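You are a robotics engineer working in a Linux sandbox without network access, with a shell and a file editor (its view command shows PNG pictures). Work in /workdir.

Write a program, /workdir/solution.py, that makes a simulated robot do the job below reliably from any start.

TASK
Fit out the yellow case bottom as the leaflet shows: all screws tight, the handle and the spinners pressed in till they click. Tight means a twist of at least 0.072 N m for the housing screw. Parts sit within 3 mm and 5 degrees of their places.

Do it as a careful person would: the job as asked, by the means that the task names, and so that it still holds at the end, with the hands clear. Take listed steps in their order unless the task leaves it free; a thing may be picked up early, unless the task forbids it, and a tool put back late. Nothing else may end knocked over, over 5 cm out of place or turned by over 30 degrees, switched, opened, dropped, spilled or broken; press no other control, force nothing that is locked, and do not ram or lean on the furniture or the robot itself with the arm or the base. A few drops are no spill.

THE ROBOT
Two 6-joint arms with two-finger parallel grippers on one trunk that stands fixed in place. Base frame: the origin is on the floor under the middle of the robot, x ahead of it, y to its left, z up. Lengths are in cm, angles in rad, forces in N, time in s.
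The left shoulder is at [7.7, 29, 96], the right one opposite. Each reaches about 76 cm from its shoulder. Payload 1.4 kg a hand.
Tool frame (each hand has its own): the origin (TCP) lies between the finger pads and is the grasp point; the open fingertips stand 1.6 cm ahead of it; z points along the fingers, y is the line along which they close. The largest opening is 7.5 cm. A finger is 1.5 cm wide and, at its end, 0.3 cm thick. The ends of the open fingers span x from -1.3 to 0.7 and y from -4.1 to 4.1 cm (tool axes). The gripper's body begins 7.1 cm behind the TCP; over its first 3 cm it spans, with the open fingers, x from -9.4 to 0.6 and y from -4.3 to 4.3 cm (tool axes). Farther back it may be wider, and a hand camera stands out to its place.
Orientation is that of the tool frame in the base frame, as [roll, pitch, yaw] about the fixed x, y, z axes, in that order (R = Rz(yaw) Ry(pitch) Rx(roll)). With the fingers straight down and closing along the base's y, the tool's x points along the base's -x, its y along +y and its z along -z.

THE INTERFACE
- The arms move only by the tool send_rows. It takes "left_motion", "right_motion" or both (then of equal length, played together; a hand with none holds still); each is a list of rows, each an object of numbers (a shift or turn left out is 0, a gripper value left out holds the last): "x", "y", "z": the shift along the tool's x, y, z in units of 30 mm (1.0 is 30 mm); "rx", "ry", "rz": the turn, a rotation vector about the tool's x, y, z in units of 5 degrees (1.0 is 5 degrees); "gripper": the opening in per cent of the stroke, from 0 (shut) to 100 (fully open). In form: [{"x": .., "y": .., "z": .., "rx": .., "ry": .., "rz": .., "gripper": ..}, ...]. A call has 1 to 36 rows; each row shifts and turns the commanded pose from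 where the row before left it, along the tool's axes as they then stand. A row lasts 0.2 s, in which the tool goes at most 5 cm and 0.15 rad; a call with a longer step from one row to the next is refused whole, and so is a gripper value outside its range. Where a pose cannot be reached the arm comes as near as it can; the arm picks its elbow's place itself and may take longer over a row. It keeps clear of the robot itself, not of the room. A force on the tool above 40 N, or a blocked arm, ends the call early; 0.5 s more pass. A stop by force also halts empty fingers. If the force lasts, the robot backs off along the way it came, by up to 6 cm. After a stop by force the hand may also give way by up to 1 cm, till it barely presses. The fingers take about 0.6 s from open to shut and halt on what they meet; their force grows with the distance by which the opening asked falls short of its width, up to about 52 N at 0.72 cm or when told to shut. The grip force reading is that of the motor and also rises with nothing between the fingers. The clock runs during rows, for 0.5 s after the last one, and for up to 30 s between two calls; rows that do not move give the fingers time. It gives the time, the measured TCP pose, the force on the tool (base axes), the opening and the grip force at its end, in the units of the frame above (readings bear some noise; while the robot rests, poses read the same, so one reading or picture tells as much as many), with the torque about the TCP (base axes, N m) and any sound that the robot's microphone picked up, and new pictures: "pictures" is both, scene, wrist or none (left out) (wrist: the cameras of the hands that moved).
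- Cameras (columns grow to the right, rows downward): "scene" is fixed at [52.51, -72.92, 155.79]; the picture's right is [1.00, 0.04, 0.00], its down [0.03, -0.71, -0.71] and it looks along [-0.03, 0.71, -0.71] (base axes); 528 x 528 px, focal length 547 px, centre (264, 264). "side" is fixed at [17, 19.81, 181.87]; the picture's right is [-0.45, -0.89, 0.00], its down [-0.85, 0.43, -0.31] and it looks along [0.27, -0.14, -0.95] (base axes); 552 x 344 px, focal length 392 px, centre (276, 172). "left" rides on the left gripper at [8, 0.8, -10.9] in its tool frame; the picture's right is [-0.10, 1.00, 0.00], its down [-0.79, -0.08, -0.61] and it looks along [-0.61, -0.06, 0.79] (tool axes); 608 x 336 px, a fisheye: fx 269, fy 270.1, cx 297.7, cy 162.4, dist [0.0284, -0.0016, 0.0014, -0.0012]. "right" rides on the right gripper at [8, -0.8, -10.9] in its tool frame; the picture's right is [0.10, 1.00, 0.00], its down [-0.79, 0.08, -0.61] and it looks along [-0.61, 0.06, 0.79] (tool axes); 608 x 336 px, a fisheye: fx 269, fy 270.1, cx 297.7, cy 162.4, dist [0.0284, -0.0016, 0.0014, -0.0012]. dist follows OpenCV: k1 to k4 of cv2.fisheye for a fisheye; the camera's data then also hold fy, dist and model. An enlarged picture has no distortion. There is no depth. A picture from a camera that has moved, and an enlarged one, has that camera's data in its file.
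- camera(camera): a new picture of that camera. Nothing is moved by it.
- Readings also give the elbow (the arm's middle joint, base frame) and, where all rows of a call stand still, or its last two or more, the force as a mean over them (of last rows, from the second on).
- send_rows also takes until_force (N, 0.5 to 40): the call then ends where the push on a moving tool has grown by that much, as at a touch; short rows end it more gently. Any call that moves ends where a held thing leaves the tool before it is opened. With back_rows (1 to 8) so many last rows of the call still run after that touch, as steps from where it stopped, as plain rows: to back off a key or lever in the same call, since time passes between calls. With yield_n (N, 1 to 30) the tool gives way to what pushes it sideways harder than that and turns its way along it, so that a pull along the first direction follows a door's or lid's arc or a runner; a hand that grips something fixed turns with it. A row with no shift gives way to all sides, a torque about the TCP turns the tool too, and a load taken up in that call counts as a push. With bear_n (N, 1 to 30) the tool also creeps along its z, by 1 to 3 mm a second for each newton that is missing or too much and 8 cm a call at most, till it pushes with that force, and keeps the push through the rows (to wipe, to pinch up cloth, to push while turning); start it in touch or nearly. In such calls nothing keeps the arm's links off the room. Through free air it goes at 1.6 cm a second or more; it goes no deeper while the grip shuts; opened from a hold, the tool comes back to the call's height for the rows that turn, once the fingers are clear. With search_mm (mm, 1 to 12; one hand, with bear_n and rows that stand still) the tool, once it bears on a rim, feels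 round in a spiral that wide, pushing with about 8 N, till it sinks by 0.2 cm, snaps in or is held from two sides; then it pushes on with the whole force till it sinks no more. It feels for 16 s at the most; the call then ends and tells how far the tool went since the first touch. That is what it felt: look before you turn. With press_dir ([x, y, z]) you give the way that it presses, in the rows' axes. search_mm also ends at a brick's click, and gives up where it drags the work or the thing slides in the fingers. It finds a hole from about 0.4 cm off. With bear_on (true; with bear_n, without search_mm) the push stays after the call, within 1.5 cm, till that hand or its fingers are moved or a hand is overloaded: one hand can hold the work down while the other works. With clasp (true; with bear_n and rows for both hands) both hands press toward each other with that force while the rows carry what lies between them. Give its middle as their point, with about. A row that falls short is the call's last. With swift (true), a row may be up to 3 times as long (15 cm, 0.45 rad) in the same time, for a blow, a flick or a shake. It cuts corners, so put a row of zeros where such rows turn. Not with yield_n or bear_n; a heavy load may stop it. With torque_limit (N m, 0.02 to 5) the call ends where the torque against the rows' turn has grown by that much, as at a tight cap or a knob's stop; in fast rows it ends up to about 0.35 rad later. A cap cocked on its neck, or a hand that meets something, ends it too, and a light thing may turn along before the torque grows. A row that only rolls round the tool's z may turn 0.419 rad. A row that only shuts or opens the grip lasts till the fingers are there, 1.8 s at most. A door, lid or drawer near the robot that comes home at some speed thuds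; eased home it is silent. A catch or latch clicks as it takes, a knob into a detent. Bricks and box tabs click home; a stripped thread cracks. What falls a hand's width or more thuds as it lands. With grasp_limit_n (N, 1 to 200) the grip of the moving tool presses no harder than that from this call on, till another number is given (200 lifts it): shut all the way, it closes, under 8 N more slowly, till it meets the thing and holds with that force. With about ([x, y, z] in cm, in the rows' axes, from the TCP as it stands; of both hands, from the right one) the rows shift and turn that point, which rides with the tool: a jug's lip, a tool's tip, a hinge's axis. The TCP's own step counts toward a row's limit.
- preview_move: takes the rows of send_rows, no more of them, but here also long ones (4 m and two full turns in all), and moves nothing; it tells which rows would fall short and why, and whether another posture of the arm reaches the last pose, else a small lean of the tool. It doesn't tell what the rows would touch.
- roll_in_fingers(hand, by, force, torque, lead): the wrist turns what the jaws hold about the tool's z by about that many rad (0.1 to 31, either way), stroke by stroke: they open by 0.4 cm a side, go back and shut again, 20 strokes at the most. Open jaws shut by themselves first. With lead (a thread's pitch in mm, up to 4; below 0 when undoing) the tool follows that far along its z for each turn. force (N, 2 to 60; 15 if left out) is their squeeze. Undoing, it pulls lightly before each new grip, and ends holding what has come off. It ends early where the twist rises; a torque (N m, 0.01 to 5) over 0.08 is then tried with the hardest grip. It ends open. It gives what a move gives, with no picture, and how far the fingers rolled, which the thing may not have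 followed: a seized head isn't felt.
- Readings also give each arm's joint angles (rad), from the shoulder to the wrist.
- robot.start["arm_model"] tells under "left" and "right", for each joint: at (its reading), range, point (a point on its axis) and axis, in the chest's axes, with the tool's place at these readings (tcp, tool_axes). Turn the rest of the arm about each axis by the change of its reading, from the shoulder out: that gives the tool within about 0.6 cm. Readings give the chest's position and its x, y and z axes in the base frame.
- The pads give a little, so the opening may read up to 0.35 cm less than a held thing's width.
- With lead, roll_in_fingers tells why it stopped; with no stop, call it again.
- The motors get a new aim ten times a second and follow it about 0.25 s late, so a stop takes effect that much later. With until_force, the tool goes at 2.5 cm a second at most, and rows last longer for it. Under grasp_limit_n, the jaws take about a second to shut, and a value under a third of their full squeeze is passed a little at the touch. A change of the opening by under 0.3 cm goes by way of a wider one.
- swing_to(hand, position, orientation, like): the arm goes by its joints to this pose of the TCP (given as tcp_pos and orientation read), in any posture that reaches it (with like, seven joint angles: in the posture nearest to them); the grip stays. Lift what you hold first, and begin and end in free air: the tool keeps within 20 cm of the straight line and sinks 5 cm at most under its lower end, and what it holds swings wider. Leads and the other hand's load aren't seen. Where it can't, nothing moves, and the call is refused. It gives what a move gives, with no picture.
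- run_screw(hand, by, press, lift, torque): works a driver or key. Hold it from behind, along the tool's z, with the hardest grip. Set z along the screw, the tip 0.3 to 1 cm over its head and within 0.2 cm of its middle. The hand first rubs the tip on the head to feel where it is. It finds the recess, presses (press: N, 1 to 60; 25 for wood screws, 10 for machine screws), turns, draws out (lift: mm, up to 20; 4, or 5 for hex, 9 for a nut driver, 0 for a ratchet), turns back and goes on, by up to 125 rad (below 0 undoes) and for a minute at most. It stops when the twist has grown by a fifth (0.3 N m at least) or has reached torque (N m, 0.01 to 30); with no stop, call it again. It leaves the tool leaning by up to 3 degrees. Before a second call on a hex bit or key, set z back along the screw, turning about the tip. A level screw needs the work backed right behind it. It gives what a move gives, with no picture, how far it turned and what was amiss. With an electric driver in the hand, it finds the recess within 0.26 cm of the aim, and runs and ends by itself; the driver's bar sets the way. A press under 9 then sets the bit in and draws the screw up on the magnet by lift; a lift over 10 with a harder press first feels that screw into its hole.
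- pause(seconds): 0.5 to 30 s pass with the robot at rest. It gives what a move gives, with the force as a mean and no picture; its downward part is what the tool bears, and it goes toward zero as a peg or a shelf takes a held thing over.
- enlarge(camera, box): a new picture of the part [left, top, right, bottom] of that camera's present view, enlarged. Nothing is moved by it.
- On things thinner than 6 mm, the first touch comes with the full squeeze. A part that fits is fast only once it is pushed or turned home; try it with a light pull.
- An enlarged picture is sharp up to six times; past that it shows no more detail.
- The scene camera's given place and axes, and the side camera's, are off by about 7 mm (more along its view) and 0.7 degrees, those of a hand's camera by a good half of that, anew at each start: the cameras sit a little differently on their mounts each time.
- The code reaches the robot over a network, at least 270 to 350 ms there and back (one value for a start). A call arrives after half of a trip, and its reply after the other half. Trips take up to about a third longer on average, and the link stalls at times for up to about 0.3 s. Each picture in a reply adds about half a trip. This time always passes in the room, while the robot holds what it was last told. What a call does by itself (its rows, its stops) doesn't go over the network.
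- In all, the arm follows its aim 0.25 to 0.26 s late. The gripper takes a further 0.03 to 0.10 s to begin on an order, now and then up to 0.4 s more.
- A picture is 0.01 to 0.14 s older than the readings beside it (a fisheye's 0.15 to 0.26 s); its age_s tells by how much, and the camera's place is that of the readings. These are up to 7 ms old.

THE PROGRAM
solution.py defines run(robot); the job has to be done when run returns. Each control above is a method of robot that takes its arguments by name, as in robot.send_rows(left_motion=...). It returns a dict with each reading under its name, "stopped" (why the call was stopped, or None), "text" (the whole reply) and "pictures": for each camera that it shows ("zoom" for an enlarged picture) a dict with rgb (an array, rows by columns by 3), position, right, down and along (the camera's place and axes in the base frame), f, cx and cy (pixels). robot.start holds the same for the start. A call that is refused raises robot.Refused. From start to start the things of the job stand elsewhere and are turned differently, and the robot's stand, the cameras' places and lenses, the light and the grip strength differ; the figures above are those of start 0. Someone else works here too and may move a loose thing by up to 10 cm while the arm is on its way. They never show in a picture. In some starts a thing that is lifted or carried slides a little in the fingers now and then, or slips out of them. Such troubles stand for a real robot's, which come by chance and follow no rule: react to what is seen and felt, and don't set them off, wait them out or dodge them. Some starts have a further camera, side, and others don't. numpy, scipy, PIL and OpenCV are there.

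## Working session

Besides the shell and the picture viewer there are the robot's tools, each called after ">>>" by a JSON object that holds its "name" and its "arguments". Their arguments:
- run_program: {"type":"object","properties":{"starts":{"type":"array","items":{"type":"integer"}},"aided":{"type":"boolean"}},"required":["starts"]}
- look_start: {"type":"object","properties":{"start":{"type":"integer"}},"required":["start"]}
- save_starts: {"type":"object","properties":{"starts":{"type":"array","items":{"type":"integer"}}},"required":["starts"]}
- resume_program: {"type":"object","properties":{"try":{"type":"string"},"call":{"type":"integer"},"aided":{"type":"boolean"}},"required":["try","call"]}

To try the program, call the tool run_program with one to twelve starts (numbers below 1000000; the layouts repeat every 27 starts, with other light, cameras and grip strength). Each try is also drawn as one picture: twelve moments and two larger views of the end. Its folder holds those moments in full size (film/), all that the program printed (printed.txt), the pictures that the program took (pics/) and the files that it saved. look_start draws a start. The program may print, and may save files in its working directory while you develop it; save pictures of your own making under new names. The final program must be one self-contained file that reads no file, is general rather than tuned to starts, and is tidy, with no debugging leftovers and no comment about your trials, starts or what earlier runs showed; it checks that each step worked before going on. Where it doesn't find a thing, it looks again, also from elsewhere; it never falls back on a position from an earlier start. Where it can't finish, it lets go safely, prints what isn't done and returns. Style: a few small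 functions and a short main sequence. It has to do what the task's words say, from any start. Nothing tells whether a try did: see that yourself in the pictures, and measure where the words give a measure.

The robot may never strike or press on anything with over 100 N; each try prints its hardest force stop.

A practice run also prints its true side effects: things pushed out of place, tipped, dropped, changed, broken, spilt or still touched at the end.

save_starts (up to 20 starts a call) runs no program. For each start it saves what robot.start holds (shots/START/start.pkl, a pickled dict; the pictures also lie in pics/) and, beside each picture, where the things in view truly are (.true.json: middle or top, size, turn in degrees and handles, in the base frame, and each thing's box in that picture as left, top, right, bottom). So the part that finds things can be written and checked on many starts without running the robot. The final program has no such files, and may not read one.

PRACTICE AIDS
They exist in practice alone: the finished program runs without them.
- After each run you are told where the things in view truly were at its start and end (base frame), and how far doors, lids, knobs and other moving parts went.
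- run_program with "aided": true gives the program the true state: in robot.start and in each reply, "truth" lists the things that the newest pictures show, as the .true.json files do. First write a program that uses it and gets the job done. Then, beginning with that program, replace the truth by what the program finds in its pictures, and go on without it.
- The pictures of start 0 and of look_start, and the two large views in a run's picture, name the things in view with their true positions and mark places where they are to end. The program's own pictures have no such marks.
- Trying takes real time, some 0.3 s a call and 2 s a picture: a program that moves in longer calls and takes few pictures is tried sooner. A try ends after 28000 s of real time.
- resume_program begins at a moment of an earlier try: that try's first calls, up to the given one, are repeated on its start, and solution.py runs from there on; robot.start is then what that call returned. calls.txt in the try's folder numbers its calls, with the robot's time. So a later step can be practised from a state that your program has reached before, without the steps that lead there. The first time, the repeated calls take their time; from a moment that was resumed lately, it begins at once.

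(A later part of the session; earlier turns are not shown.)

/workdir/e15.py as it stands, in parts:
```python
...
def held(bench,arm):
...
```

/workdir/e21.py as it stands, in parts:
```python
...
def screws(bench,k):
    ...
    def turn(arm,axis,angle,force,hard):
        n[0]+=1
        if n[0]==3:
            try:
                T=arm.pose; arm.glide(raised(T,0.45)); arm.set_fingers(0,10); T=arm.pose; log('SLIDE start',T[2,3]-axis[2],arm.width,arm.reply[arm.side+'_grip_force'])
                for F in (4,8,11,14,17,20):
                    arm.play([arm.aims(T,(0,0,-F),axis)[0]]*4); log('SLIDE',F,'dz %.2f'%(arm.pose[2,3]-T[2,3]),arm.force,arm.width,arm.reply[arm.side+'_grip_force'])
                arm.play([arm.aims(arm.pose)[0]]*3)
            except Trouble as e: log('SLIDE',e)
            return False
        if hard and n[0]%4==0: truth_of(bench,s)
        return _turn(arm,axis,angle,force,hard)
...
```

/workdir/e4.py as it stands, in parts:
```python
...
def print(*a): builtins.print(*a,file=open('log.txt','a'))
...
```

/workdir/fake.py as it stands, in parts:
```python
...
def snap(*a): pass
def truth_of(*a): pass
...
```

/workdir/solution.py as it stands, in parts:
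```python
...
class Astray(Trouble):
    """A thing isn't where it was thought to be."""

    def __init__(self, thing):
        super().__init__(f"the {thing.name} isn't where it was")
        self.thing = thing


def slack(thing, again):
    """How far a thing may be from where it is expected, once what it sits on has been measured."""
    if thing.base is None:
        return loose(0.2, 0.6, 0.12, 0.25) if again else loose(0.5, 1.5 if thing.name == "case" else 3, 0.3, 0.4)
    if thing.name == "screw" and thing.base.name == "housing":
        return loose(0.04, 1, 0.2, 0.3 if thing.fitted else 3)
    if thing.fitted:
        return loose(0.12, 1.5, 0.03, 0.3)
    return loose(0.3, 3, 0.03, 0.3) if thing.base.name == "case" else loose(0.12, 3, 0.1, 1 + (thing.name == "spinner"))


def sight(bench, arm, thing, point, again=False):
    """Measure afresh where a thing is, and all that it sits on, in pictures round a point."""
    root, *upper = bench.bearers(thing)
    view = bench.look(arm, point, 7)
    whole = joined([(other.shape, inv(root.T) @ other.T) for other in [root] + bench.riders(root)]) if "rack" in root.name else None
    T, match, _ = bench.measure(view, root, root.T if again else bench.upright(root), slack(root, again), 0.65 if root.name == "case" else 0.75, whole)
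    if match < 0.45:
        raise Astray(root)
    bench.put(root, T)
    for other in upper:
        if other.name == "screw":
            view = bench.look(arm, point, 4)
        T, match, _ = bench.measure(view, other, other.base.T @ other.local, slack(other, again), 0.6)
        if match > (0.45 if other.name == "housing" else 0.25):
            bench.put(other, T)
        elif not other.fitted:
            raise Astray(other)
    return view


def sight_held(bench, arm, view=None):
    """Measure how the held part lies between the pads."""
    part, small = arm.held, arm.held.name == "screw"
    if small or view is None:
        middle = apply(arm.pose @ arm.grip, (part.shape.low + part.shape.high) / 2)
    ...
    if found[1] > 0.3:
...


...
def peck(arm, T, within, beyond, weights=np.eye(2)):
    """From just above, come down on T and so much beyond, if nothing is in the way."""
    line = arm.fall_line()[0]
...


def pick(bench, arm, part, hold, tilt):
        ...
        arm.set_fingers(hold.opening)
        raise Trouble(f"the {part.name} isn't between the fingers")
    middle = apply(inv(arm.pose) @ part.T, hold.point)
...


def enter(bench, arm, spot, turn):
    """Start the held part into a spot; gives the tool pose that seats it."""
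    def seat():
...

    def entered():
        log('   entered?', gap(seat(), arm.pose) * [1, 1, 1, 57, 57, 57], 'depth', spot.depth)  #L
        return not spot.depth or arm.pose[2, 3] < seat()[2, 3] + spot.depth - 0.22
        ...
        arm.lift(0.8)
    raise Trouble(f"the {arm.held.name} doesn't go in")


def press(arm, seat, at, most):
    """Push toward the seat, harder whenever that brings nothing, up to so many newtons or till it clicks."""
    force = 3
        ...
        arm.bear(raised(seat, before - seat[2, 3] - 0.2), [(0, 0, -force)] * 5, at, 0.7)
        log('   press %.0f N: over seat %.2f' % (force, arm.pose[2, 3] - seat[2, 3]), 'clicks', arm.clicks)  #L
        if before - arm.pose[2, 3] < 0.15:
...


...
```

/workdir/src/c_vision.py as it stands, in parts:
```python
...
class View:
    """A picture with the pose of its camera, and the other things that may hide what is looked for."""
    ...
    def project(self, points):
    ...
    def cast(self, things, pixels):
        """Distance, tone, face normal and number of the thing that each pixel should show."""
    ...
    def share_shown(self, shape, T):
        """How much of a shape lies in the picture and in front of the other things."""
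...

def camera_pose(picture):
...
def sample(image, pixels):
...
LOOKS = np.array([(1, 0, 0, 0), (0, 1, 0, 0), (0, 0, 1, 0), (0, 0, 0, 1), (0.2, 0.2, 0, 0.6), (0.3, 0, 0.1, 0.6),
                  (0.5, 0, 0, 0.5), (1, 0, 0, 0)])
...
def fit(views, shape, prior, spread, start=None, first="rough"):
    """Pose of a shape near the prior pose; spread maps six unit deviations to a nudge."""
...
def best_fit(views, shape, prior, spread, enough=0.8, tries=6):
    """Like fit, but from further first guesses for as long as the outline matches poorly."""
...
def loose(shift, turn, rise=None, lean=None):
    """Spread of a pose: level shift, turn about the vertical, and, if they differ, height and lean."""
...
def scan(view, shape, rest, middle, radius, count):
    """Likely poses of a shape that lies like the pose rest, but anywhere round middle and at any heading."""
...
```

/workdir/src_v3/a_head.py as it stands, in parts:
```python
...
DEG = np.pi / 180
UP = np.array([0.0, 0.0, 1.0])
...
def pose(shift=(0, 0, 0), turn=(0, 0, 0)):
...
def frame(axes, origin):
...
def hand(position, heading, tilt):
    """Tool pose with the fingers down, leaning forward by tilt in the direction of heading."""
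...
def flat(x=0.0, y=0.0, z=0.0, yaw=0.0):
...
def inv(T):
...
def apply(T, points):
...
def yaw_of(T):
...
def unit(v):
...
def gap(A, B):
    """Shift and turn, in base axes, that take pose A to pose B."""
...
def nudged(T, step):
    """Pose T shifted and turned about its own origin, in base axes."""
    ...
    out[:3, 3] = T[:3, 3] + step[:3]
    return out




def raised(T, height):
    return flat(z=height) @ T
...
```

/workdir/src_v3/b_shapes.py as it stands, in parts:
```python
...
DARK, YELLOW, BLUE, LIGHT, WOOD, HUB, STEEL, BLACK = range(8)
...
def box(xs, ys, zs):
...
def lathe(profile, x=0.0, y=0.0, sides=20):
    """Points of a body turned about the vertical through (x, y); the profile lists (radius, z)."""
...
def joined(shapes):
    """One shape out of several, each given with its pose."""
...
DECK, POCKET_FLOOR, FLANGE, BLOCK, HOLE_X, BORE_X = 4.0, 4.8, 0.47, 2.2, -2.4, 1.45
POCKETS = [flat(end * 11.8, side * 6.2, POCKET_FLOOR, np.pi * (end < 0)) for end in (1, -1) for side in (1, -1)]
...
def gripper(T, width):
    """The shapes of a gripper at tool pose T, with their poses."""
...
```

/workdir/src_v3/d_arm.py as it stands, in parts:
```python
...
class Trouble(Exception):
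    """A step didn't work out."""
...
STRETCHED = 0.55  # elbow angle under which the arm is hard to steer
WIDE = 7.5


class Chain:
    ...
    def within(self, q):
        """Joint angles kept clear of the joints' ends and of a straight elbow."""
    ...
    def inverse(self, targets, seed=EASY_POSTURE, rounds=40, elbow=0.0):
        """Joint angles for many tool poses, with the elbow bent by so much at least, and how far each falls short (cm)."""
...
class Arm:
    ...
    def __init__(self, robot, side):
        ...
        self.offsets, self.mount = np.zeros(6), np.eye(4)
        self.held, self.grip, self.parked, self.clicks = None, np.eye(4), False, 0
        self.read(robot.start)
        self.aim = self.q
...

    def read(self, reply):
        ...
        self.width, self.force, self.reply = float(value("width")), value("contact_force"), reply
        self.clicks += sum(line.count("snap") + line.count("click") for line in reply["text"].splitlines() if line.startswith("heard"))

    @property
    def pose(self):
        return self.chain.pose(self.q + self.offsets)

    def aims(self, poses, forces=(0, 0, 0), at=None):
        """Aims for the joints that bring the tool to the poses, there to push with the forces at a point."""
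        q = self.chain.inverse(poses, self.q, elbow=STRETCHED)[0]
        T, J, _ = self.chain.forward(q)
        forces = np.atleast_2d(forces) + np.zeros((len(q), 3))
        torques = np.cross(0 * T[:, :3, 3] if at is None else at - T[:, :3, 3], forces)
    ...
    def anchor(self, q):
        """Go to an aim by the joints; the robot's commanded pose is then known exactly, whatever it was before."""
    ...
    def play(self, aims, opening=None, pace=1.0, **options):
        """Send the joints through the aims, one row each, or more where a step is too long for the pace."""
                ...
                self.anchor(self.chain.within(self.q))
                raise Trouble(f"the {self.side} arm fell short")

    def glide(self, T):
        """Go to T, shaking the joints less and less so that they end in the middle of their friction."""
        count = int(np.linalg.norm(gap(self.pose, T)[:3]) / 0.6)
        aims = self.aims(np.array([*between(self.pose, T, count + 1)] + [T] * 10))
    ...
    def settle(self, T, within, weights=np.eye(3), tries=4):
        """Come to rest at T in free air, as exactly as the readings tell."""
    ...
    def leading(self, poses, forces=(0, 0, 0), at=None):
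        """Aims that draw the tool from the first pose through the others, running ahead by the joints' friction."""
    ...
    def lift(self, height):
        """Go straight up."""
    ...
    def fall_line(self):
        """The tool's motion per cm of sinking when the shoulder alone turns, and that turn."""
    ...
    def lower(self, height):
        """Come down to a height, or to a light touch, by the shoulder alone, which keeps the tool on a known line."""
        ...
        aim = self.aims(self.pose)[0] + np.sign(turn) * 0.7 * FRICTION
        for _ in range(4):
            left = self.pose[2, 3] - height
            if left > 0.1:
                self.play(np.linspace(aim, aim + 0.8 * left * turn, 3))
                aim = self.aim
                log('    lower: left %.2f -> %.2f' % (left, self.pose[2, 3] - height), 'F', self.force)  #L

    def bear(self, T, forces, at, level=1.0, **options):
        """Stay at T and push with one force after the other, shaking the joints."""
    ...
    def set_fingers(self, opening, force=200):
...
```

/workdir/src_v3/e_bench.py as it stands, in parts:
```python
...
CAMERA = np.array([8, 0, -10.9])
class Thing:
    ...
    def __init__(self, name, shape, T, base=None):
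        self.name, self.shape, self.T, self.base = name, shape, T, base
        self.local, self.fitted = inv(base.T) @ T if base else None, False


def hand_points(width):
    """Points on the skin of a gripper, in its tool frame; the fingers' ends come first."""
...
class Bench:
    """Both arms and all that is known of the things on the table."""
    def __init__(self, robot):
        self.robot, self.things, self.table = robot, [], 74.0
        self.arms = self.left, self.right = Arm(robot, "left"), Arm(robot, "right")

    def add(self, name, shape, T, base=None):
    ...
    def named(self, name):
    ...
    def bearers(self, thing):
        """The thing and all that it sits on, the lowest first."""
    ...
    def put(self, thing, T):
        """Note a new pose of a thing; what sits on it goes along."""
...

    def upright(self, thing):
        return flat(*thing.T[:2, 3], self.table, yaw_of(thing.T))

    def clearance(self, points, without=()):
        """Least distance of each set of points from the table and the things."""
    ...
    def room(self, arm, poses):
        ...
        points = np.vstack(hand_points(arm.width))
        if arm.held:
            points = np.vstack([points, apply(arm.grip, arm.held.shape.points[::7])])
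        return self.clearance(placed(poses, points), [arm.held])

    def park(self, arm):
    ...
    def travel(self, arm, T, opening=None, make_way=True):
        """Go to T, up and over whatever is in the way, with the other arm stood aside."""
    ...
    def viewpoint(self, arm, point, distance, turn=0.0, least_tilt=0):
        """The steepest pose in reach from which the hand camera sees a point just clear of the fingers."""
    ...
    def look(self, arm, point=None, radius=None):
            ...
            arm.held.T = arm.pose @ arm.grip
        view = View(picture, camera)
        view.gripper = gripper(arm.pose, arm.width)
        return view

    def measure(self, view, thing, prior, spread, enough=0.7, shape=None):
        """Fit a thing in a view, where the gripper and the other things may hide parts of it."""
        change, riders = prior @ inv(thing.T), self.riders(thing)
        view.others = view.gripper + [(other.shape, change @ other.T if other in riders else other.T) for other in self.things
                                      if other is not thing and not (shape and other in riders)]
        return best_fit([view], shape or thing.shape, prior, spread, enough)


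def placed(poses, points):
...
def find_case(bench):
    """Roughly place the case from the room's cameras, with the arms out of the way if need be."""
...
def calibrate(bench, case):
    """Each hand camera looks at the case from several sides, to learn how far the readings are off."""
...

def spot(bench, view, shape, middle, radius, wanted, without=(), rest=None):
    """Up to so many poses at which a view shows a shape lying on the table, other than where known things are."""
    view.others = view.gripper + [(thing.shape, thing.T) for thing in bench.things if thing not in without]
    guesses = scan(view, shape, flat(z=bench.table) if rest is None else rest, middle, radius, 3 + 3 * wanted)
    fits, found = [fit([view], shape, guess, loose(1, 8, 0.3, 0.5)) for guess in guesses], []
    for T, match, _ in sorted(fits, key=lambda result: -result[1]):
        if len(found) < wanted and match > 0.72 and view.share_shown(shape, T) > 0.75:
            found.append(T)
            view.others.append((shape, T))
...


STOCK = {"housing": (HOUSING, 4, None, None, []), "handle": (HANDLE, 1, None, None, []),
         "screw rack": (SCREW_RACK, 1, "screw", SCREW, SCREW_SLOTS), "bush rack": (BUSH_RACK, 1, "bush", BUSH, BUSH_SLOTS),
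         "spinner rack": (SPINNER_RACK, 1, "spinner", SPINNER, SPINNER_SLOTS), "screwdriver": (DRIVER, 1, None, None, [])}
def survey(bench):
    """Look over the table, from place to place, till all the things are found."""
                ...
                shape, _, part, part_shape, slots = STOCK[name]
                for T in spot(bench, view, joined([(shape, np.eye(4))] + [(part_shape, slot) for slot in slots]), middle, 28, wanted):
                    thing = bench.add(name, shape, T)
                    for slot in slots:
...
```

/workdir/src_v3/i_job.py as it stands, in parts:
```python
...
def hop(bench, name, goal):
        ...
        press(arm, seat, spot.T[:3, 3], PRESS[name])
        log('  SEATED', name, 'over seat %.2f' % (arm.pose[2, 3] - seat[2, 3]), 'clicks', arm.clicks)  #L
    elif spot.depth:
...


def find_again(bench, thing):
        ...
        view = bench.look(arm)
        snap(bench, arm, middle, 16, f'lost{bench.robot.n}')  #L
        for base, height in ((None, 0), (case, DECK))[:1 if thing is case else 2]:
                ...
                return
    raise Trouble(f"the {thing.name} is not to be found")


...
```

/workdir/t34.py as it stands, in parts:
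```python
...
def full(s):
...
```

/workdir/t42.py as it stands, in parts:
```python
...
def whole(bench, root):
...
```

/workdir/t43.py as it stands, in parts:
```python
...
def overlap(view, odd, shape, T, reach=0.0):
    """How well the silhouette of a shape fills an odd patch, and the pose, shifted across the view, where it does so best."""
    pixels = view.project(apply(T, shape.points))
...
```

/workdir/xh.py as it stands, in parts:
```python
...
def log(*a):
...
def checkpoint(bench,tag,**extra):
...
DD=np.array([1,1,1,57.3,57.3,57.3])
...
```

```bash
cd /workdir; rm -rf src_v4; cp -r src src_v4
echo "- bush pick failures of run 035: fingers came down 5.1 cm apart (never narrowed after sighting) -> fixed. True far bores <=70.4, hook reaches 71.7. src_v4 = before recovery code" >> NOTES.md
grep -h "SEATED\|STAGED" runs/033_start*/log.txt runs/035_start*/log.txt | sort | awk '{print $1,$2,$5,$7}' | tr '\n' ';'; echo; grep -h -A1 "at part" runs/033_start*/log.txt runs/035_start*/log.txt | grep -B1 "closed 0.[6-9]" | grep "at part" | cut -c10-60 | tr '\n' ';'
python3 - <<'EOF'
import re
def sub(path, old, new, count=1):
    s=open(path).read(); assert s.count(old)>=1, (path, old); open(path,'w').write(s.replace(old,new) if count==0 else s.replace(old,new,count))
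d='src/d_arm.py'
sub(d,'''WIDE = 7.5
''','''WIDE, SHUT = 7.5, 0.25
''')
sub(d,'''        self.held, self.grip, self.parked, self.clicks = None, np.eye(4), False, 0
''','''        self.held, self.hold, self.grip, self.parked, self.clicks = None, None, np.eye(4), False, 0
''')
sub(d,'''if line.startswith("heard"))

    @property
''','''if line.startswith("heard"))
        if self.held and (self.width > SHUT or reply.get("stopped")):
            self.held.T = self.pose @ self.grip

    @property
    def fumbled(self):
        """Whether the held thing has left its place between the pads."""
        return bool(self.held) and abs(self.width - self.hold.width + 0.1) > 0.55

    @property
''')
sub(d,'''                raise Trouble(f"the {self.side} arm fell short")
''','''                raise Trouble(f"the {self.side} arm fell short")
            if self.fumbled:
                self.aim = self.q
                raise Trouble(f"the {self.held.name} has slipped from the fingers")
''')
sub(d,'''        for _ in range(4):
            left = self.pose[2, 3] - height
            if left > 0.1:
                self.play(np.linspace(aim, aim + 0.8 * left * turn, 3))
                aim = self.aim
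                log('    lower: left %.2f -> %.2f' % (left, self.pose[2, 3] - height), 'F', self.force)  #L
''','''        for step in range(4):
            left = self.pose[2, 3] - height
            if left > 0.1:
                self.play(np.linspace(aim, aim + 0.8 * left * turn, 3))
                aim = self.aim
                log('    lower: left %.2f -> %.2f' % (left, self.pose[2, 3] - height), 'F', self.force)  #L
                if step and self.pose[2, 3] - height > max(0.6, left - 0.1):
                    return
''')
e='src/e_bench.py'
sub(e,'''        self.local, self.fitted = inv(base.T) @ T if base else None, False
''','''        self.local = inv(base.T) @ T if base else None
        self.spot = None  # where it was last put
        self.taken = self.fitted = self.lost = False
        self.stray = False  # it lies anywhere and anyhow
''')
sub(e,'''        self.robot, self.things, self.table = robot, [], 74.0
''','''        self.robot, self.things, self.table = robot, [], 74.0
        self.setbacks, self.dice = 0, np.random.default_rng(0)
''')
sub(e,'''    def upright(self, thing):
''','''    def whole(self, thing):
        """The shape of a thing with all that sits on it."""
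        return joined([(other.shape, inv(thing.T) @ other.T) for other in [thing] + self.riders(thing)])

    def whim(self, size=None):
        """Chance costs that make a choice come out differently after a setback."""
        return self.dice.random(size) * min(1.0, 0.3 * self.setbacks)

    def upright(self, thing):
''')
sub(e,'''        if arm.held:
            arm.held.T = arm.pose @ arm.grip
        view = View(picture, camera)
''','''        view = View(picture, camera)
''')
sub(e,'''    def measure(self, view, thing, prior, spread, enough=0.7, shape=None):
        """Fit a thing in a view, where the gripper and the other things may hide parts of it."""
        change, riders = prior @ inv(thing.T), self.riders(thing)
        view.others = view.gripper + [(other.shape, change @ other.T if other in riders else other.T) for other in self.things
                                      if other is not thing and not (shape and other in riders)]
        return best_fit([view], shape or thing.shape, prior, spread, enough)
''','''    def measure(self, view, thing, prior, spread, enough):
        """Fit a thing in a view, where the gripper and the other things may hide parts of it; a rack goes with its parts."""
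        change, riders, rack = prior @ inv(thing.T), self.riders(thing), "rack" in thing.name
        view.others = view.gripper + [(other.shape, change @ other.T if other in riders else other.T) for other in self.things
                                      if other is not thing and not other.lost and not (rack and other in riders)]
        return best_fit([view], self.whole(thing) if rack else thing.shape, prior, spread, enough)
''')
sub(e,'''def spot(bench, view, shape, middle, radius, wanted, without=(), rest=None):
    """Up to so many poses at which a view shows a shape lying on the table, other than where known things are."""
    view.others = view.gripper + [(thing.shape, thing.T) for thing in bench.things if thing not in without]
    guesses = scan(view, shape, flat(z=bench.table) if rest is None else rest, middle, radius, 3 + 3 * wanted)
    fits, found = [fit([view], shape, guess, loose(1, 8, 0.3, 0.5)) for guess in guesses], []
    for T, match, _ in sorted(fits, key=lambda result: -result[1]):
        if len(found) < wanted and match > 0.72 and view.share_shown(shape, T) > 0.75:
''','''def pick_out(bench, view, shape, middle, wanted, least, without=(), hints=()):
    """Up to so many poses at which a view shows a shape standing on the table, other than where known things are."""
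    view.others = view.gripper + [(thing.shape, thing.T) for thing in bench.things if thing not in without]
    guesses = [*hints, *scan(view, shape, flat(z=bench.table), middle, 28, 3 + 3 * wanted)]
    fits, found = [fit([view], shape, guess, loose(1, 8, 0.3, 0.5)) for guess in guesses], []
    for T, match, _ in sorted(fits, key=lambda result: -result[1]):
        if len(found) < wanted and match > least and view.share_shown(shape, T) > least:
''')
sub(e,'''                for T in spot(bench, view, joined([(shape, np.eye(4))] + [(part_shape, slot) for slot in slots]), middle, 28, wanted):
''','''                for T in pick_out(bench, view, joined([(shape, np.eye(4))] + [(part_shape, slot) for slot in slots]), middle, wanted, 0.72):
''')
sub('src/a_head.py','''    return out




def raised''','''    return out


def raised''')
EOF
cat > src/f_plan.py <<'EOF'


# ---------------------------------------------------------------- planning how a part gets to its place

class Hold:
    """A way to hold an upright part: where the pads meet it, how far the fingers reach below that, their heading and gap."""

    tilts = np.arange(0, 58, 3) * DEG

    def __init__(self, point, drop, heading, width, cost=0.0):
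        self.point, self.drop, self.heading, self.width, self.cost = np.array(point), drop, heading * DEG, width, cost
        self.opening = min(WIDE, width + (1.5 if width > 1 else 0.8))

    def tool(self, tilt):
        """The tool's pose in the part's axes."""
        back = self.drop * np.tan(tilt)
        ahead = (min(self.drop / np.tan(tilt + 1e-6), 1.2 / np.cos(tilt) - back) - back) / 2
        return flat(*self.point, self.heading) @ hand((-ahead, 0, -self.drop), 0, tilt) @ pose((-0.6, 0, -1.6))


class AnyHold(Hold):
    """A hold from any side, for a part that has fallen over; pad is the (x, z) of the pads' point in the tool frame."""

    tilts = np.arange(-126, 127, 6) * DEG

    def __init__(self, point, pad, heading, width):
        super().__init__(point, 0.0, heading, width, 0.5)
        self.pad = pad

    def tool(self, tilt):
        return flat(*self.point, self.heading) @ hand((0, 0, 0), 0, tilt) @ pose((-self.pad[0], 0, -self.pad[1]))


class Spot:
    """A place for a part: its pose in the axes of the thing that bears it (None: the table), and how deep it goes in there."""

    def __init__(self, base, local, depth=0.0):
        self.base, self.local, self.depth = base, local, depth

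    @property
    def T(self):
        return self.local if self.base is None else self.base.T @ self.local


HOLDS = {"housing": [Hold((BORE_X, 0, 1.6), 0.75, k * 90, 4.5) for k in (-1, 1)] + [Hold((1.2, 0, 1.5), 0.7, k, 5.6, 0.3) for k in (0, 180)]
         + [Hold((BORE_X, -k * 1.7, 1.8), 0.6, k * 90, 4.5, 0.4) for k in (-1, 1)],
         "handle": [Hold((x, 0, 2.8), 1.0, 0, 2.4, -0.1 * x) for x in (0, -1.5, -3)],
         "screw": [Hold((0, 0, 0.2), 0.3, 0, 0.9)],
         "bush": [Hold((0, 0, 0.2), 0.4, 0, 2.6)],
         "spinner": [Hold((1.6, 0, 3.6), 2.0, k, 5.0) for k in (-90, 90)] + [Hold((1.0, 0, 3.8), 1.5, k, 4.3) for k in (0, 180)]}
ANY_HOLDS = {"housing": [AnyHold((BORE_X, 0, 1.1), (-0.1, 1.0), k, 5.6) for k in (0, 180)], "handle": [],
             "screw": [AnyHold((0, 0, 0.2), pad, 0, 0.9) for pad in ((-0.1, 1.45), (0.25, 1.42))],
             "bush": [AnyHold((0, 0, 0.2), (-0.1, 1.2), 0, 2.6)],
             "spinner": [AnyHold((1.6, 0, 3.6), (-0.6, 0), k, 5.0 if k % 180 else 4.3) for k in (0, 90, 180, 270)]}
ROUND = ("screw", "bush")
RESTS = {"housing": [(0, 0, 0), (180, 0, 0), (0, 90, 0), (90, 0, 0), (-90, 0, 0)], "handle": [(0, 0, 0), (90, 0, 0), (180, 0, 0)],
         "screw": [(0, 0, 0), (0, 78, 0)], "bush": [(0, 0, 0), (0, 67, 0), (180, 0, 0)],
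         "spinner": [(0, 51, 0), (0, -99, 0), (90, 0, 0), (-90, 0, 0)]}


def like_poses(name, T):
    """The poses in which a part looks the same as at T."""
    count, level = (18, np.arctan2(T[2, 1], T[2, 0])) if name in ROUND else (1 + (name == "handle"), 0)
    return np.array([T @ flat(yaw=level + 2 * np.pi * k / count) for k in range(count)])


def yaws_for(name, T, step):
    """Turns about the vertical, so many degrees apart, as far as they make a difference to a part that lies like T."""
    return [flat(yaw=yaw * DEG) for yaw in range(0, 1 if name in ROUND and abs(T[2, 2]) > 0.99 else 360, step)]


def rests(part):
    """The ways in which a part can lie on a level surface: its pose with its middle at the origin, and half its height."""
    for turn in RESTS[part.name]:
        T = pose(turn=np.array(turn) * DEG)
        points = apply(T, part.shape.points)
        yield pose(-(points.min(axis=0) + points.max(axis=0)) / 2) @ T, np.ptp(points[:, 2]) / 2


def bare_places(bench, part):
    """Close in front of each arm, the place on the table with the most room round it."""
    picture = bench.robot.start["pictures"]["scene"]
    view, rings = View(picture, camera_pose(picture)), lathe([(radius, 0) for radius in (1, 2, 3, 4.5, 7)], sides=12)
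    for arm in bench.arms:
        places = box(np.arange(36, 47), arm.chain.points[0][1] + np.arange(-24, 25, 2), (bench.table,))
        bare = sample(view.tones, view.project(places[:, None] + rings[:48]))[..., BLUE].mean(axis=1)
        free = (bench.clearance((places[:, None] + rings + UP)[:, :, None], [part]) > 0.9).mean(axis=1)
        yield places[np.argmax(bare + free - 0.01 * np.linalg.norm(places - arm.chain.points[0], axis=1))]


def stands(bench, part, further):
    """Free places where a part can be set down on its way, to be taken anew; further ones are in its rack and on the table."""
    name, case = part.name, bench.named("case")[0]
    base_name, depth, seats = {"screw": ("housing", FLANGE, [flat(HOLE_X, 0, 1.14)]), "spinner": ("bush", 1.5, [flat(z=0.7)]),
                               "bush": ("case", 0, [flat(x, -6, DECK + 1.2) for x in (-3, 3)])}.get(name, ("case", 0, [flat(0, -5.5, DECK)]))
    spots = [Spot(base, seat @ turn, depth) for base in bench.named(base_name) if base.fitted or base is case
             for seat in seats for turn in yaws_for(name, seat, 360 if name == "handle" else 30)]
    if further:
        spots += [Spot(rack, slot @ turn, rack.shape.high[2] - slot[2, 3] - part.shape.low[2]) for rack in bench.named(name + " rack")
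                  for slot in STOCK[rack.name][4] for turn in yaws_for(name, slot, 60)]
        spots += [Spot(None, flat(*place + height * UP) @ turn @ T) for place in bare_places(bench, part)
                  for T, height in list(rests(part))[name == "screw":] for turn in yaws_for(name, T, 45)]
    return [spot for spot in spots
            if bench.clearance(apply(raised(spot.T, 0.5), part.shape.points[::5]), [part] + bench.bearers(spot.base)) > 0.3]


def strain(bench, arm, poses, rise, opening, without):
    """How awkward it is for an arm to rise from each tool pose; infinite where that is out of reach or too near anything."""
    outward, incline = poses[:, :2, 3] - arm.chain.points[0][:2], np.abs(poses[:, 2, 1])
    askew = 1 - np.sum(unit(outward) * np.c_[poses[:, 1, 1], -poses[:, 0, 1]], axis=1)
    wrist = np.linalg.norm(outward - 17 * poses[:, :2, 2], axis=1)
    costs, index = np.full(len(poses), np.inf), np.flatnonzero((askew < 1.4) & (wrist < 60) & (poses[:, 2, 2] < -0.25) & (incline < 0.5))
    q, short = arm.chain.inverse(np.r_[poses[index], raised(poses[index], rise)], rounds=12, elbow=STRETCHED)
    q, short = q.reshape(2, -1, 6), short.reshape(2, -1).max(axis=0)
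    margin, elbow = np.minimum(q - arm.chain.limits[0], arm.chain.limits[1] - q).min(axis=(0, 2)), q[..., 2].min(axis=0)
    ok = (short < 0.02) & (margin > 0.12) & (elbow > STRETCHED + 0.05)
    if ok.any():
        index = index[ok]
        ends, body = (bench.clearance(placed(poses[index], points), without) for points in hand_points(opening))
        cost = (np.arccos(-0.999999 * poses[index, 2, 2]) / 0.9) ** 4 + 0.18 / (elbow[ok] - 0.5) + 0.03 / margin[ok]
        cost += 0.1 * askew[index] + 3 * incline[index] + 0.3 * (ends < 0.1) + 0.3 / np.maximum(body, 0.1) ** 2
        costs[index] = np.where((ends > 0.02) & (body > 0.4), cost + bench.whim(len(cost)), np.inf)
    return costs


def ways(bench, holds):
    return [(arm, hold, tilt) for hold in holds for arm in bench.arms for tilt in hold.tilts]


def reaches(bench, name, holds, T, rise, without):
    """For each of the ways to use the holds: the least strain of having a part at T, and the like pose that gives it."""
    likes, rows = like_poses(name, T), []
    for hold in holds:
        poses = np.array([likes @ hold.tool(tilt) for tilt in hold.tilts]).reshape(-1, 4, 4)
        focus = apply(T, hold.point) - hold.drop * UP
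        for arm in bench.arms:
            costs = strain(bench, arm, poses, rise, hold.opening, without) + hold.cost
            ok = np.flatnonzero(costs < np.inf)
            lines = focus + unit(placed(poses[ok], CAMERA[None]) - focus) * np.arange(0.8, 6, 0.5)[:, None]
            costs[ok] += bench.clearance(lines, without) < 0.2
            rows += list(costs.reshape(len(hold.tilts), -1))
    return np.min(rows, axis=1), likes[np.argmin(rows, axis=1)]


def plan(bench, parts, goal):
    """The first hop of the cheapest way for one of the parts to the goal: part, arm, hold, tilt, spot, and the part's turn there."""
    name, stray = parts[0].name, parts[0].stray
    holds, spots = HOLDS[name] + ANY_HOLDS[name] * stray, [goal] + stands(bench, parts[0], stray)
    ends = [reaches(bench, name, holds, spot.T, goal.depth + 1, parts if len(parts) == 1 else []) for spot in spots]
    starts = [reaches(bench, name, holds, part.T, goal.depth + 1, [part]) for part in parts]
    leaving = np.array([costs for costs, _ in ends])
    arriving, onward = leaving + [[1 + (spot.base is None)] for spot in spots], np.r_[0, np.full(len(spots) - 1, np.inf)]
    for _ in range(4):
        onward = np.minimum(onward, (leaving + (arriving + onward[:, None]).min(axis=0)).min(axis=1))
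    totals = np.array([costs + arriving + onward[:, None] + bench.whim() for costs, _ in starts])
    if totals.min() == np.inf:
        raise Trouble(f"no way to bring a {name} to its place")
    i, j, k = np.unravel_index(totals.argmin(), totals.shape)
    part, start = parts[i], starts[i][1][k]
    part.local, part.T = part.local @ inv(part.T) @ start if part.base else None, start
    arm, hold, tilt = ways(bench, holds)[k]  #L
    log('plan', name, part.T[:3, 3], '->', ends[j][1][k][:3, 3], spots[j].base.name if spots[j].base else 'table', 'goal' * int(j == 0), arm.side, type(hold).__name__, 'tilt %.0f' % (tilt / DEG),  #L
        'tool z', (start @ hold.tool(tilt))[:3, 2], (ends[j][1][k] @ hold.tool(tilt))[:3, 2], 'incline %.2f' % (start @ hold.tool(tilt))[2, 1], 'cost %.2f' % totals.min())  #L
    return part, *ways(bench, holds)[k], spots[j], inv(spots[j].T) @ ends[j][1][k]


def way_on(bench, arm, goal):
    """Where to put a part that is still held after a setback, if anywhere: the spot, and the part's turn there."""
    part, best = arm.held, (np.inf, None)
    for spot in [goal] + stands(bench, part, True):
        likes = like_poses(part.name, spot.T)
        costs = strain(bench, arm, likes @ inv(arm.grip), spot.depth + 1, arm.hold.opening, [part])
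        cost = costs.min() + (2 * bench.setbacks - 6 if spot is goal else (spot.base is None) + 2 * bench.whim())
        if cost < best[0]:
            best = (cost, (spot, inv(spot.T) @ likes[costs.argmin()]))
    return best[1]
EOF
cat > src/g_act.py <<'EOF'


# ---------------------------------------------------------------- picking and placing

SQUEEZE = {"housing": 40, "handle": 50, "screw": 30, "bush": 40, "spinner": 50}
PRESS = {"housing": 6, "screw": 6, "handle": 19, "bush": 3, "spinner": 19}
AIM = {"housing": 0.1, "handle": 0.08, "screw": 0.06, "bush": 0.07, "spinner": 0.07}


class Astray(Trouble):
    """A thing isn't where it was thought to be."""

    def __init__(self, thing):
        super().__init__(f"the {thing.name} isn't where it was")
        thing.lost = True


def slack(thing, again):
    """How far a thing may be from where it is expected, once what it sits on has been measured."""
    if thing.stray:
        spread = loose(0.25, 0, 0.15) if again else loose(0.5, 0, 0.35)
        spread[3:, 3:] = thing.T[:3, :3] * (4, 4, 0.3 if thing.name in ROUND else 4) * DEG
        return spread
    if thing.base is None:
        return loose(0.2, 0.6, 0.12, 0.25) if again else loose(0.5, 1.5 if thing.name == "case" else 3, 0.3, 0.4)
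    if thing.name == "screw" and thing.base.name == "housing":
        return loose(0.04, 1, 0.2, 0.3 if thing.fitted else 3)
    if thing.fitted:
        return loose(0.12, 1.5, 0.03, 0.3)
    return loose(0.3, 3, 0.03, 0.3) if thing.base.name == "case" else loose(0.12, 3, 0.1, 1 + (thing.name == "spinner"))


def sight(bench, arm, thing, point, again=False):
    """Measure afresh where a thing is, and all that it sits on, in pictures round a point."""
    view = None
    for other in bench.bearers(thing):
        if view is None or other.name == "screw":
            view = bench.look(arm, point, 4 if other.name == "screw" else 7)
        prior = other.base.T @ other.local if other.base else other.T if again or other.stray else bench.upright(other)
        enough = 0.6 if other.base or other.stray else 0.65 if other.name == "case" else 0.75
        T, match, _ = bench.measure(view, other, prior, slack(other, again), enough)
        if match > (0.25 if other.name in ROUND else 0.35 if other.name == "spinner" else 0.45):
            bench.put(other, T)
        elif not other.fitted:
            raise Astray(other)
    return view


def sight_held(bench, arm, view=None, doubt=0.13):
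    """Measure how the held part lies between the pads."""
    part, small = arm.held, arm.held.name == "screw"
    if small or view is None:
        middle = apply(arm.pose @ arm.grip, (part.shape.low + part.shape.high) / 2)
        view = bench.look(arm, middle, max(3.5, 0.8 * np.max(part.shape.high - part.shape.low)))
    view.gripper = gripper(arm.pose, arm.width + 0.15)
    turns, axes, T = np.array([6, 4, 6] if small else [1, 3, 1]) * DEG, np.kron(np.eye(2), arm.pose[:3, :3]), arm.pose @ arm.grip
    found = bench.measure(view, part, T, axes @ np.diag([doubt, 0.08, doubt, *turns * doubt / 0.13]), 0.6)
    if found[1] < (0.4 if part.name in ROUND else 0.55):
        slid = min(0.7, part.shape.high[2] / 4)
        found = max(found, bench.measure(view, part, raised(T, -slid), axes @ np.diag([slid, 0.08, slid, *turns * (1, 3, 1)]), 0.62),
                    key=lambda result: result[1])
    log('    held', part.name, 'change', gap(T, found[0]) * [1, 1, 1, 57, 57, 57], 'w', arm.width)  #L
    if found[1] > 0.3:
        part.T, arm.grip = found[0], inv(arm.pose) @ found[0]


def headroom(part, T):
    """How far the hand has to rise from T for its fingers to be well over a part."""
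    return apply(part.T, part.shape.points)[:, 2].max() - apply(T, box((-0.6, 0.6), (0,), (1.6,)))[:, 2].min() + 1


def peck(arm, T, within, beyond, weights=np.eye(2)):
    """From just above, come down on T and so much beyond, if nothing is in the way."""
    line = arm.fall_line()[0]
    arm.settle(nudged(T, np.r_[-0.9 * line, 0, 0, 0]), within, weights @ np.c_[np.eye(2), line[:2]])
    arm.lower(T[2, 3] - beyond)


def pick(bench, arm, part, hold, tilt):
    """Take hold of a part and lift it a little."""
    def grasp():
        return part.T @ hold.tool(tilt)
    rise, stray = headroom(part, grasp()), part.stray
    bench.travel(arm, raised(grasp(), rise + 1.5), hold.opening + 1)
    sight(bench, arm, part, apply(part.T, hold.point))
    arm.glide(raised(grasp(), max(1.3, rise - 1 + 0.6 * stray)))
    sight(bench, arm, part, apply(part.T, hold.point), again=True)
    if hold.width < 3:
        arm.set_fingers(hold.opening)
    across = unit(grasp()[:2, 1])
    peck(arm, grasp(), AIM[part.name], 0.25 * (stray and part.name in ROUND), np.array([0.4 * across[::-1] * (1, -1), across]))
    log('   at part', gap(grasp(), arm.pose) * [1, 1, 1, 57, 57, 57])  #L
    if arm.pose[2, 3] < grasp()[2, 3] + max(0.3 + 0.2 * stray, 0.8 * hold.drop):
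        arm.set_fingers(0, 7)
        arm.set_fingers(0, SQUEEZE[part.name])
    log('   closed', arm.width, gap(grasp(), arm.pose) * [1, 1, 1, 57, 57, 57], arm.reply[arm.side + '_grip_force'])  #L
    if abs(arm.width - hold.width + 0.1) > min(0.35, hold.width / 4):
        snap(bench, arm, part.T[:3, 3], 5, f'miss{bench.robot.n}')  #L
        arm.set_fingers(hold.opening)
        arm.lift(rise)
        raise Trouble(f"the {part.name} isn't between the fingers")
    middle = apply(inv(arm.pose) @ part.T, hold.point)
    arm.held, arm.hold, arm.grip = part, hold, pose((0, -middle[1], 0)) @ inv(arm.pose) @ part.T
    part.base, part.spot, part.taken, part.stray = None, None, True, False
    arm.lift(2.5)
    sight_held(bench, arm, doubt=0.25 if stray else 0.13)


def enter(bench, arm, spot, turn):
    """Start the held part into a spot; gives the tool pose that seats it."""
    def seat():
        return spot.T @ turn @ inv(arm.grip)

    def entered():
        log('   entered?', gap(seat(), arm.pose) * [1, 1, 1, 57, 57, 57], 'depth', spot.depth)  #L
        return not spot.depth or arm.pose[2, 3] < seat()[2, 3] + spot.depth - 0.22
    bench.travel(arm, raised(seat(), spot.depth + 3))
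    arm.clicks = 0
    sight_held(bench, arm, sight(bench, arm, spot.base, spot.T[:3, 3]) if spot.base else None)
    for _ in range(6):
        if spot.depth:
            arm.glide(raised(seat(), spot.depth + 1.1))
            sight_held(bench, arm, sight(bench, arm, spot.base, spot.T[:3, 3], again=True))
        peck(arm, raised(seat(), spot.depth + 0.5 * (not spot.base)), AIM[arm.held.name] if spot.depth else 0.3, 0.4 if spot.base else 1.2)
        if not entered():
            arm.bear(arm.pose, [(0, 0, -2.5)] * 6, spot.T[:3, 3], 0.7)
        if entered():
            return seat()
        arm.lift(0.8)
    raise Trouble(f"the {arm.held.name} doesn't go in")


def press(arm, seat, at, most):
    """Push toward the seat, harder whenever that brings nothing, up to so many newtons or till it clicks."""
    force = 3
    for _ in range(14):
        before = arm.pose[2, 3]
        try:
            arm.bear(raised(seat, before - seat[2, 3] - 0.2), [(0, 0, -force)] * 5, at, 0.7)
        except Trouble:
            break
        log('   press %.0f N: over seat %.2f' % (force, arm.pose[2, 3] - seat[2, 3]), 'clicks', arm.clicks)  #L
        if before - arm.pose[2, 3] < 0.15:
            if force >= most or arm.clicks:
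                break
            force = min(most, force + 4)
    arm.bear(arm.pose, [(0, 0, -1)] * 5, at, 0.8)


def place(bench, arm, spot, turn, final):
    """Put the held part on or into a spot, press it home if that is its final place, and take the hand away."""
    part, seat = arm.held, enter(bench, arm, spot, turn)
    if final:
        press(arm, seat, spot.T[:3, 3], PRESS[part.name])
        if not arm.clicks:
            sight_held(bench, arm, sight(bench, arm, spot.base, spot.T[:3, 3], again=True))
        log('  SEATED', part.name, 'over seat %.2f seen %.2f' % (arm.pose[2, 3] - seat[2, 3], part.T[2, 3] - spot.T[2, 3]), 'clicks', arm.clicks)  #L
        if not arm.clicks and part.T[2, 3] > spot.T[2, 3] + 0.2:
            raise Trouble(f"the {part.name} doesn't go home")
    elif spot.depth:
        arm.lower(seat[2, 3] + 0.4)
        log('  STAGED', part.name, 'over seat %.2f' % (arm.pose[2, 3] - seat[2, 3]), 'clicks', arm.clicks)  #L
    T = spot.T @ turn
    part.T = T if spot.depth else nudged(T, gap(T, part.T) * (1, 1, 0, 0, 0, 1))
    part.base, part.local, part.stray = spot.base, inv(spot.base.T) @ part.T if spot.base else None, not spot.base
    arm.held, part.spot, part.fitted = None, spot, part.name == "spinner" and arm.clicks > 0
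    arm.set_fingers(arm.hold.opening)
    arm.lift(headroom(part, arm.pose))
    snap(bench, arm, spot.T[:3, 3], 7, f'put{bench.robot.n}_{part.name}'); truth_of(bench, part)  #L


def let_go(bench, arm):
    """Open a hand that can't go on with its part, low over whatever is under it if the part is still there."""
    part, poses = arm.held, np.array([raised(arm.pose, -depth) for depth in np.arange(0, 40, 0.5)])
    poses = poses[:np.argmax(bench.room(arm, poses) < 0.6) + 1]
    arm.held, part.lost = None, True
    if arm.width > SHUT:
        arm.play(arm.aims(poses))
    part.T = raised(part.T, bench.table + 1 - part.T[2, 3])
    arm.set_fingers(arm.hold.opening)
    arm.lift(4)
EOF
cat > src/h_screw.py <<'EOF'


# ---------------------------------------------------------------- turning a screw home

PINCH, PINCH_OPENING = Hold((0, 0, 0.3), 0.2, 0, 0.9), 1.4
TURN = 2 * np.pi
HARD_TURNS = 2.5  # with the hard pinch, from a head that is nearly down till well after the pads slip on it


def longest_stroke(bench, screw):
    """The arm, the tool pose at heading 0 and the headings that give the longest stroke round a screw."""
    headings, hole, strokes = np.arange(150, -151, -5) * DEG, apply(screw.base.T, (HOLE_X, 0, FLANGE)), []
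    poses = np.array([flat(*hole, heading) @ PINCH.tool(tilt) for tilt in PINCH.tilts for heading in headings])
    narrow = bench.clearance(placed(raised(poses, 0.3), hand_points(PINCH_OPENING)[0]), [screw]) < 0.2
    for arm in bench.arms:
        costs = np.where(narrow, np.inf, strain(bench, arm, poses, 0.5, PINCH_OPENING, [screw])).reshape(len(PINCH.tilts), -1)
        for tilt, row in zip(PINCH.tilts, costs):
            for first, end in np.flatnonzero(np.diff(np.r_[0, row < np.inf, 0])).reshape(-1, 2):
                if end - first > 2:
                    strokes.append((np.log(min(end - first, 25)) - row[first:end].mean(), arm, PINCH.tool(tilt), headings[first:end][:25]))
    if not strokes:
        raise Trouble("a screw is out of reach")
    return max(strokes, key=lambda stroke: stroke[0])[1:]


def turn_screw(arm, axis, angle, force, hard):
    """Pinch the head and turn it clockwise, pushing with a force; tells whether the pads stayed on it."""
    start, steps = arm.pose, 1 + int(angle / (0.08 if hard else 0.12))
    axis = axis - start[:3, 1] * ((axis - start[:3, 3]) @ start[:3, 1])
    poses = np.array([flat(*axis, -a) @ flat(*-axis) @ start for a in np.linspace(0, angle, steps + 1)])
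    try:
        arm.play([arm.aim, *arm.leading(poses, force, axis)], 0, grasp_limit_n=38 if hard else 20)
    except Trouble:
        return False
    log('    turn t%.0f' % CLOCK[0], gap(poses[-1], arm.pose) * DD, 'F', arm.force, 'w', arm.width, 'q2 %.2f' % arm.q[2], arm.reply[arm.side + '_grip_force'])  #L
    return 0.6 < arm.width < 1.1


def tighten(bench, screw):
    """Run a screw down by strokes of the fingers, and go on with a hard pinch till they slip on it and it sinks no more."""
    housing, (arm, tool, headings) = screw.base, longest_stroke(bench, screw)
    home, bias, on_head, misses = housing.T, np.zeros(3), False, 0
    rise, seen, turned, hard = screw.local[2, 3] - FLANGE, [], 0.0, 0.0
    log('tighten', arm.side, 'tilt', np.arccos(-tool[2, 2]) / DEG, headings[[0, -1]] / DEG)  #L

    def hole():
        return apply(housing.T, (HOLE_X, 0, FLANGE))

    def at(heading, height):
        return flat(*hole() + (height + max(0, rise - 0.4)) * UP, heading) @ tool

    def look():
        arm.anchor(arm.aim)
        sight(bench, arm, screw, hole(), on_head)
        screw.local = flat(HOLE_X, 0, (inv(housing.T) @ screw.T)[2, 3])
        screw.fitted |= turned > TURN and screw.local[2, 3] < FLANGE + 0.3
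        log('  screw gap %.2f' % (screw.local[2, 3] - FLANGE), 'turned %.2f hard %.2f' % (turned / TURN, hard / TURN), 'hole in tool', apply(inv(arm.pose), hole()), 'creep', (gap(home, housing.T) * DD)[[0, 1, 2, 5]])  #L
        return screw.local[2, 3] - FLANGE
    while turned < 16 * TURN and misses < 5:
        if not on_head:
            bench.travel(arm, at(headings[0], 2.5), PINCH_OPENING)
        if not on_head or turned - seen[-1][0] > (2 if hard else 3):
            rise = look()
            seen.append((turned, rise))
        stuck = turned > 1.3 * TURN and np.interp(seen[-1][0] - 1.3 * TURN, *zip(*seen)) - rise < 0.03
        if stuck and hard > HARD_TURNS * TURN or hard and rise < 0.07 and gap(home, housing.T)[5] < -8 * DEG:
            return arm.lift(2.5)
        if not on_head:
            peck(arm, at(headings[0], 0), 0.1, 0.2)
        firm = hard > 0 or rise < 0.07 or stuck
        angle = min(headings[0] - headings[-1], 1.05 if firm else np.inf)
        homing = np.clip(1.5 * gap(housing.T, home)[:3], -1.5, 1.5) * (1, 1, 0)
        on_head = turn_screw(arm, hole(), angle, homing - (8 if firm else 5) * UP, firm)
        misses = 0 if on_head else misses + 1
        if on_head:
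            turned, hard = turned + angle, (hard + angle) * (firm and rise < 0.2)
            poses = [at(heading, 0.3) for heading in np.linspace(headings[0] - angle, headings[0], 2 + int(angle / 0.12))]
            poses = flat(*bias) @ np.array(poses + [at(headings[0], 0), at(headings[0], -0.2)])
            arm.play([arm.aim, *arm.leading(np.array([arm.pose, *poses]))], PINCH_OPENING)
            miss = gap(arm.pose, at(headings[0], 0))[:3]
            bias, on_head = np.clip(bias + 0.4 * miss * (1, 1, 0), -0.4, 0.4), np.linalg.norm(miss) < 0.45
            log('    back t%.0f' % CLOCK[0], 'miss', miss, 'bias', bias, 'F', arm.force, 'q2 %.2f' % arm.q[2])  #L
        if not on_head:
            arm.set_fingers(PINCH_OPENING)
            arm.lift(1.5)
    raise Trouble("a screw doesn't get tight") if screw.fitted else Astray(screw)
EOF
git mv 2>/dev/null; rm src/i_job.py
cat > src/i_find.py <<'EOF'


# ---------------------------------------------------------------- finding a thing that has been moved or has fallen

def look_for(bench, arm, part, middle, radius):
    """A view round a point, with a map of where it shows other tones than the things without the part would give."""
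    view = bench.look(arm, middle, radius)
    for thing in bench.things:
        view.others = view.gripper
        if thing.base is None and not thing.lost and view.share_shown(thing.shape, thing.T) > 0.15:
            T, match, _ = bench.measure(view, thing, thing.T, loose(0.5, 1.5, 0.3, 0.4), 0.6)
            if match > 0.45:
                bench.put(thing, T)
    view.others = view.gripper + [(thing.shape, thing.T) for thing in bench.things if thing is not part]
    pixels = np.dstack(np.meshgrid(*(np.arange(1.0, size, 3) for size in view.size)))
    _, tones, _, which = view.cast(view.others, pixels.reshape(-1, 2))
    due = ((LOOKS[tones] > 0.25) | np.isin(which, range(len(view.gripper)))[:, None]).reshape(len(pixels), -1, 4).astype(np.float32)
    due = cv2.resize(cv2.dilate(due, np.ones((3, 3))), view.size.tolist())
    view.odd = np.where(due.min(axis=2) > 0.99, 0.0, 1 - np.sum(view.tones * due, axis=2)).astype(np.float32)
    return view


def odd_patches(view, middle, size, count):
    """Pixels at the middles of the clearest odd patches of about that size (cm)."""
    width = 0.35 * size * view.focal[0] / np.linalg.norm(middle - view.eye)
    (yy, xy), (_, xx) = (np.gradient(slope) for slope in np.gradient(cv2.GaussianBlur(view.odd.astype(float), (0, 0), width)))
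    pixels, found = np.dstack(np.indices(view.odd.shape)[::-1]), []
    score = (-(xx + yy) / 2 - np.hypot((xx - yy) / 2, xy)) * width ** 2
    score /= 1 + np.sum((pixels - view.project(middle)) ** 2, axis=2) / (0.6 * len(pixels)) ** 2
    while len(found) < count and score.max() > 0.02:
        found.append(pixels.reshape(-1, 2)[score.argmax()].astype(float))
        score[np.linalg.norm(pixels - found[-1], axis=2) < 2.3 * width] = 0
    return found


def overlap(view, shape, T, reach=0):
    """How well the silhouette of a shape fills an odd patch, and the pose, shifted across the view, where it does so best."""
    solids = [view.project(apply(T, points)) for points, _ in shape.solids]
    low, high = np.vstack(solids).min(axis=0), np.vstack(solids).max(axis=0)
    middle, scale, inside = (low + high) / 2, 32 / np.max(high - low), np.zeros((48, 48), np.float32)
    for pixels in solids:
        cv2.fillConvexPoly(inside, cv2.convexHull((((pixels - middle) * scale + 24) * 16).astype(np.int32)), 1, shift=4)
    ring = cv2.dilate(inside, np.ones((13, 13))) - inside
    patch = cv2.warpAffine(view.odd, np.c_[scale * np.eye(2), 24 + reach - scale * middle], (48 + 2 * reach,) * 2)
    scores = cv2.matchTemplate(patch, inside, cv2.TM_CCORR) / (inside.sum() + cv2.matchTemplate(patch, ring, cv2.TM_CCORR))
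    best = np.array(np.unravel_index(scores.argmax(), scores.shape))[::-1] - reach
    rays = view.rays(np.array([middle, middle + best / scale]))
    ends = rays / rays[:, 2:] * (T[2, 3] - view.eye[2])
    return scores.max(), flat(*ends[1] - ends[0]) @ T


def guesses(bench, view, part, middle, size):
    """Poses in which a part could lie at the odd patches of a view."""
    found = []
    for pixel in odd_patches(view, middle, size, 4):
        line = view.eye + view.rays(pixel[None]) * np.arange(10, 70, 0.05)[:, None]
        room = bench.clearance(line[:, None], [part])
        for T, height in rests(part):
            if room.min() < height < room[0]:
                tried = [overlap(view, part.shape, flat(*line[np.argmax(room < height)]) @ turn @ T, 14) for turn in yaws_for(part.name, T, 15)]
                found += [guess for k, guess in enumerate(tried) if guess[0] >= max(tried[k - 1][0], tried[(k + 1) % len(tried)][0])]
    return [T for _, T in sorted(found, key=lambda guess: -guess[0])[:16]]


def search(bench, arm, part, middle, turn, seats):
    """The likeliest pose of a fallen part round a point, judged in a wide view and in a closer one, and its score."""
    def judge(view, T, spread, tries):
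        T, match, _ = best_fit([view], part.shape, T, spread, 0.5, tries)
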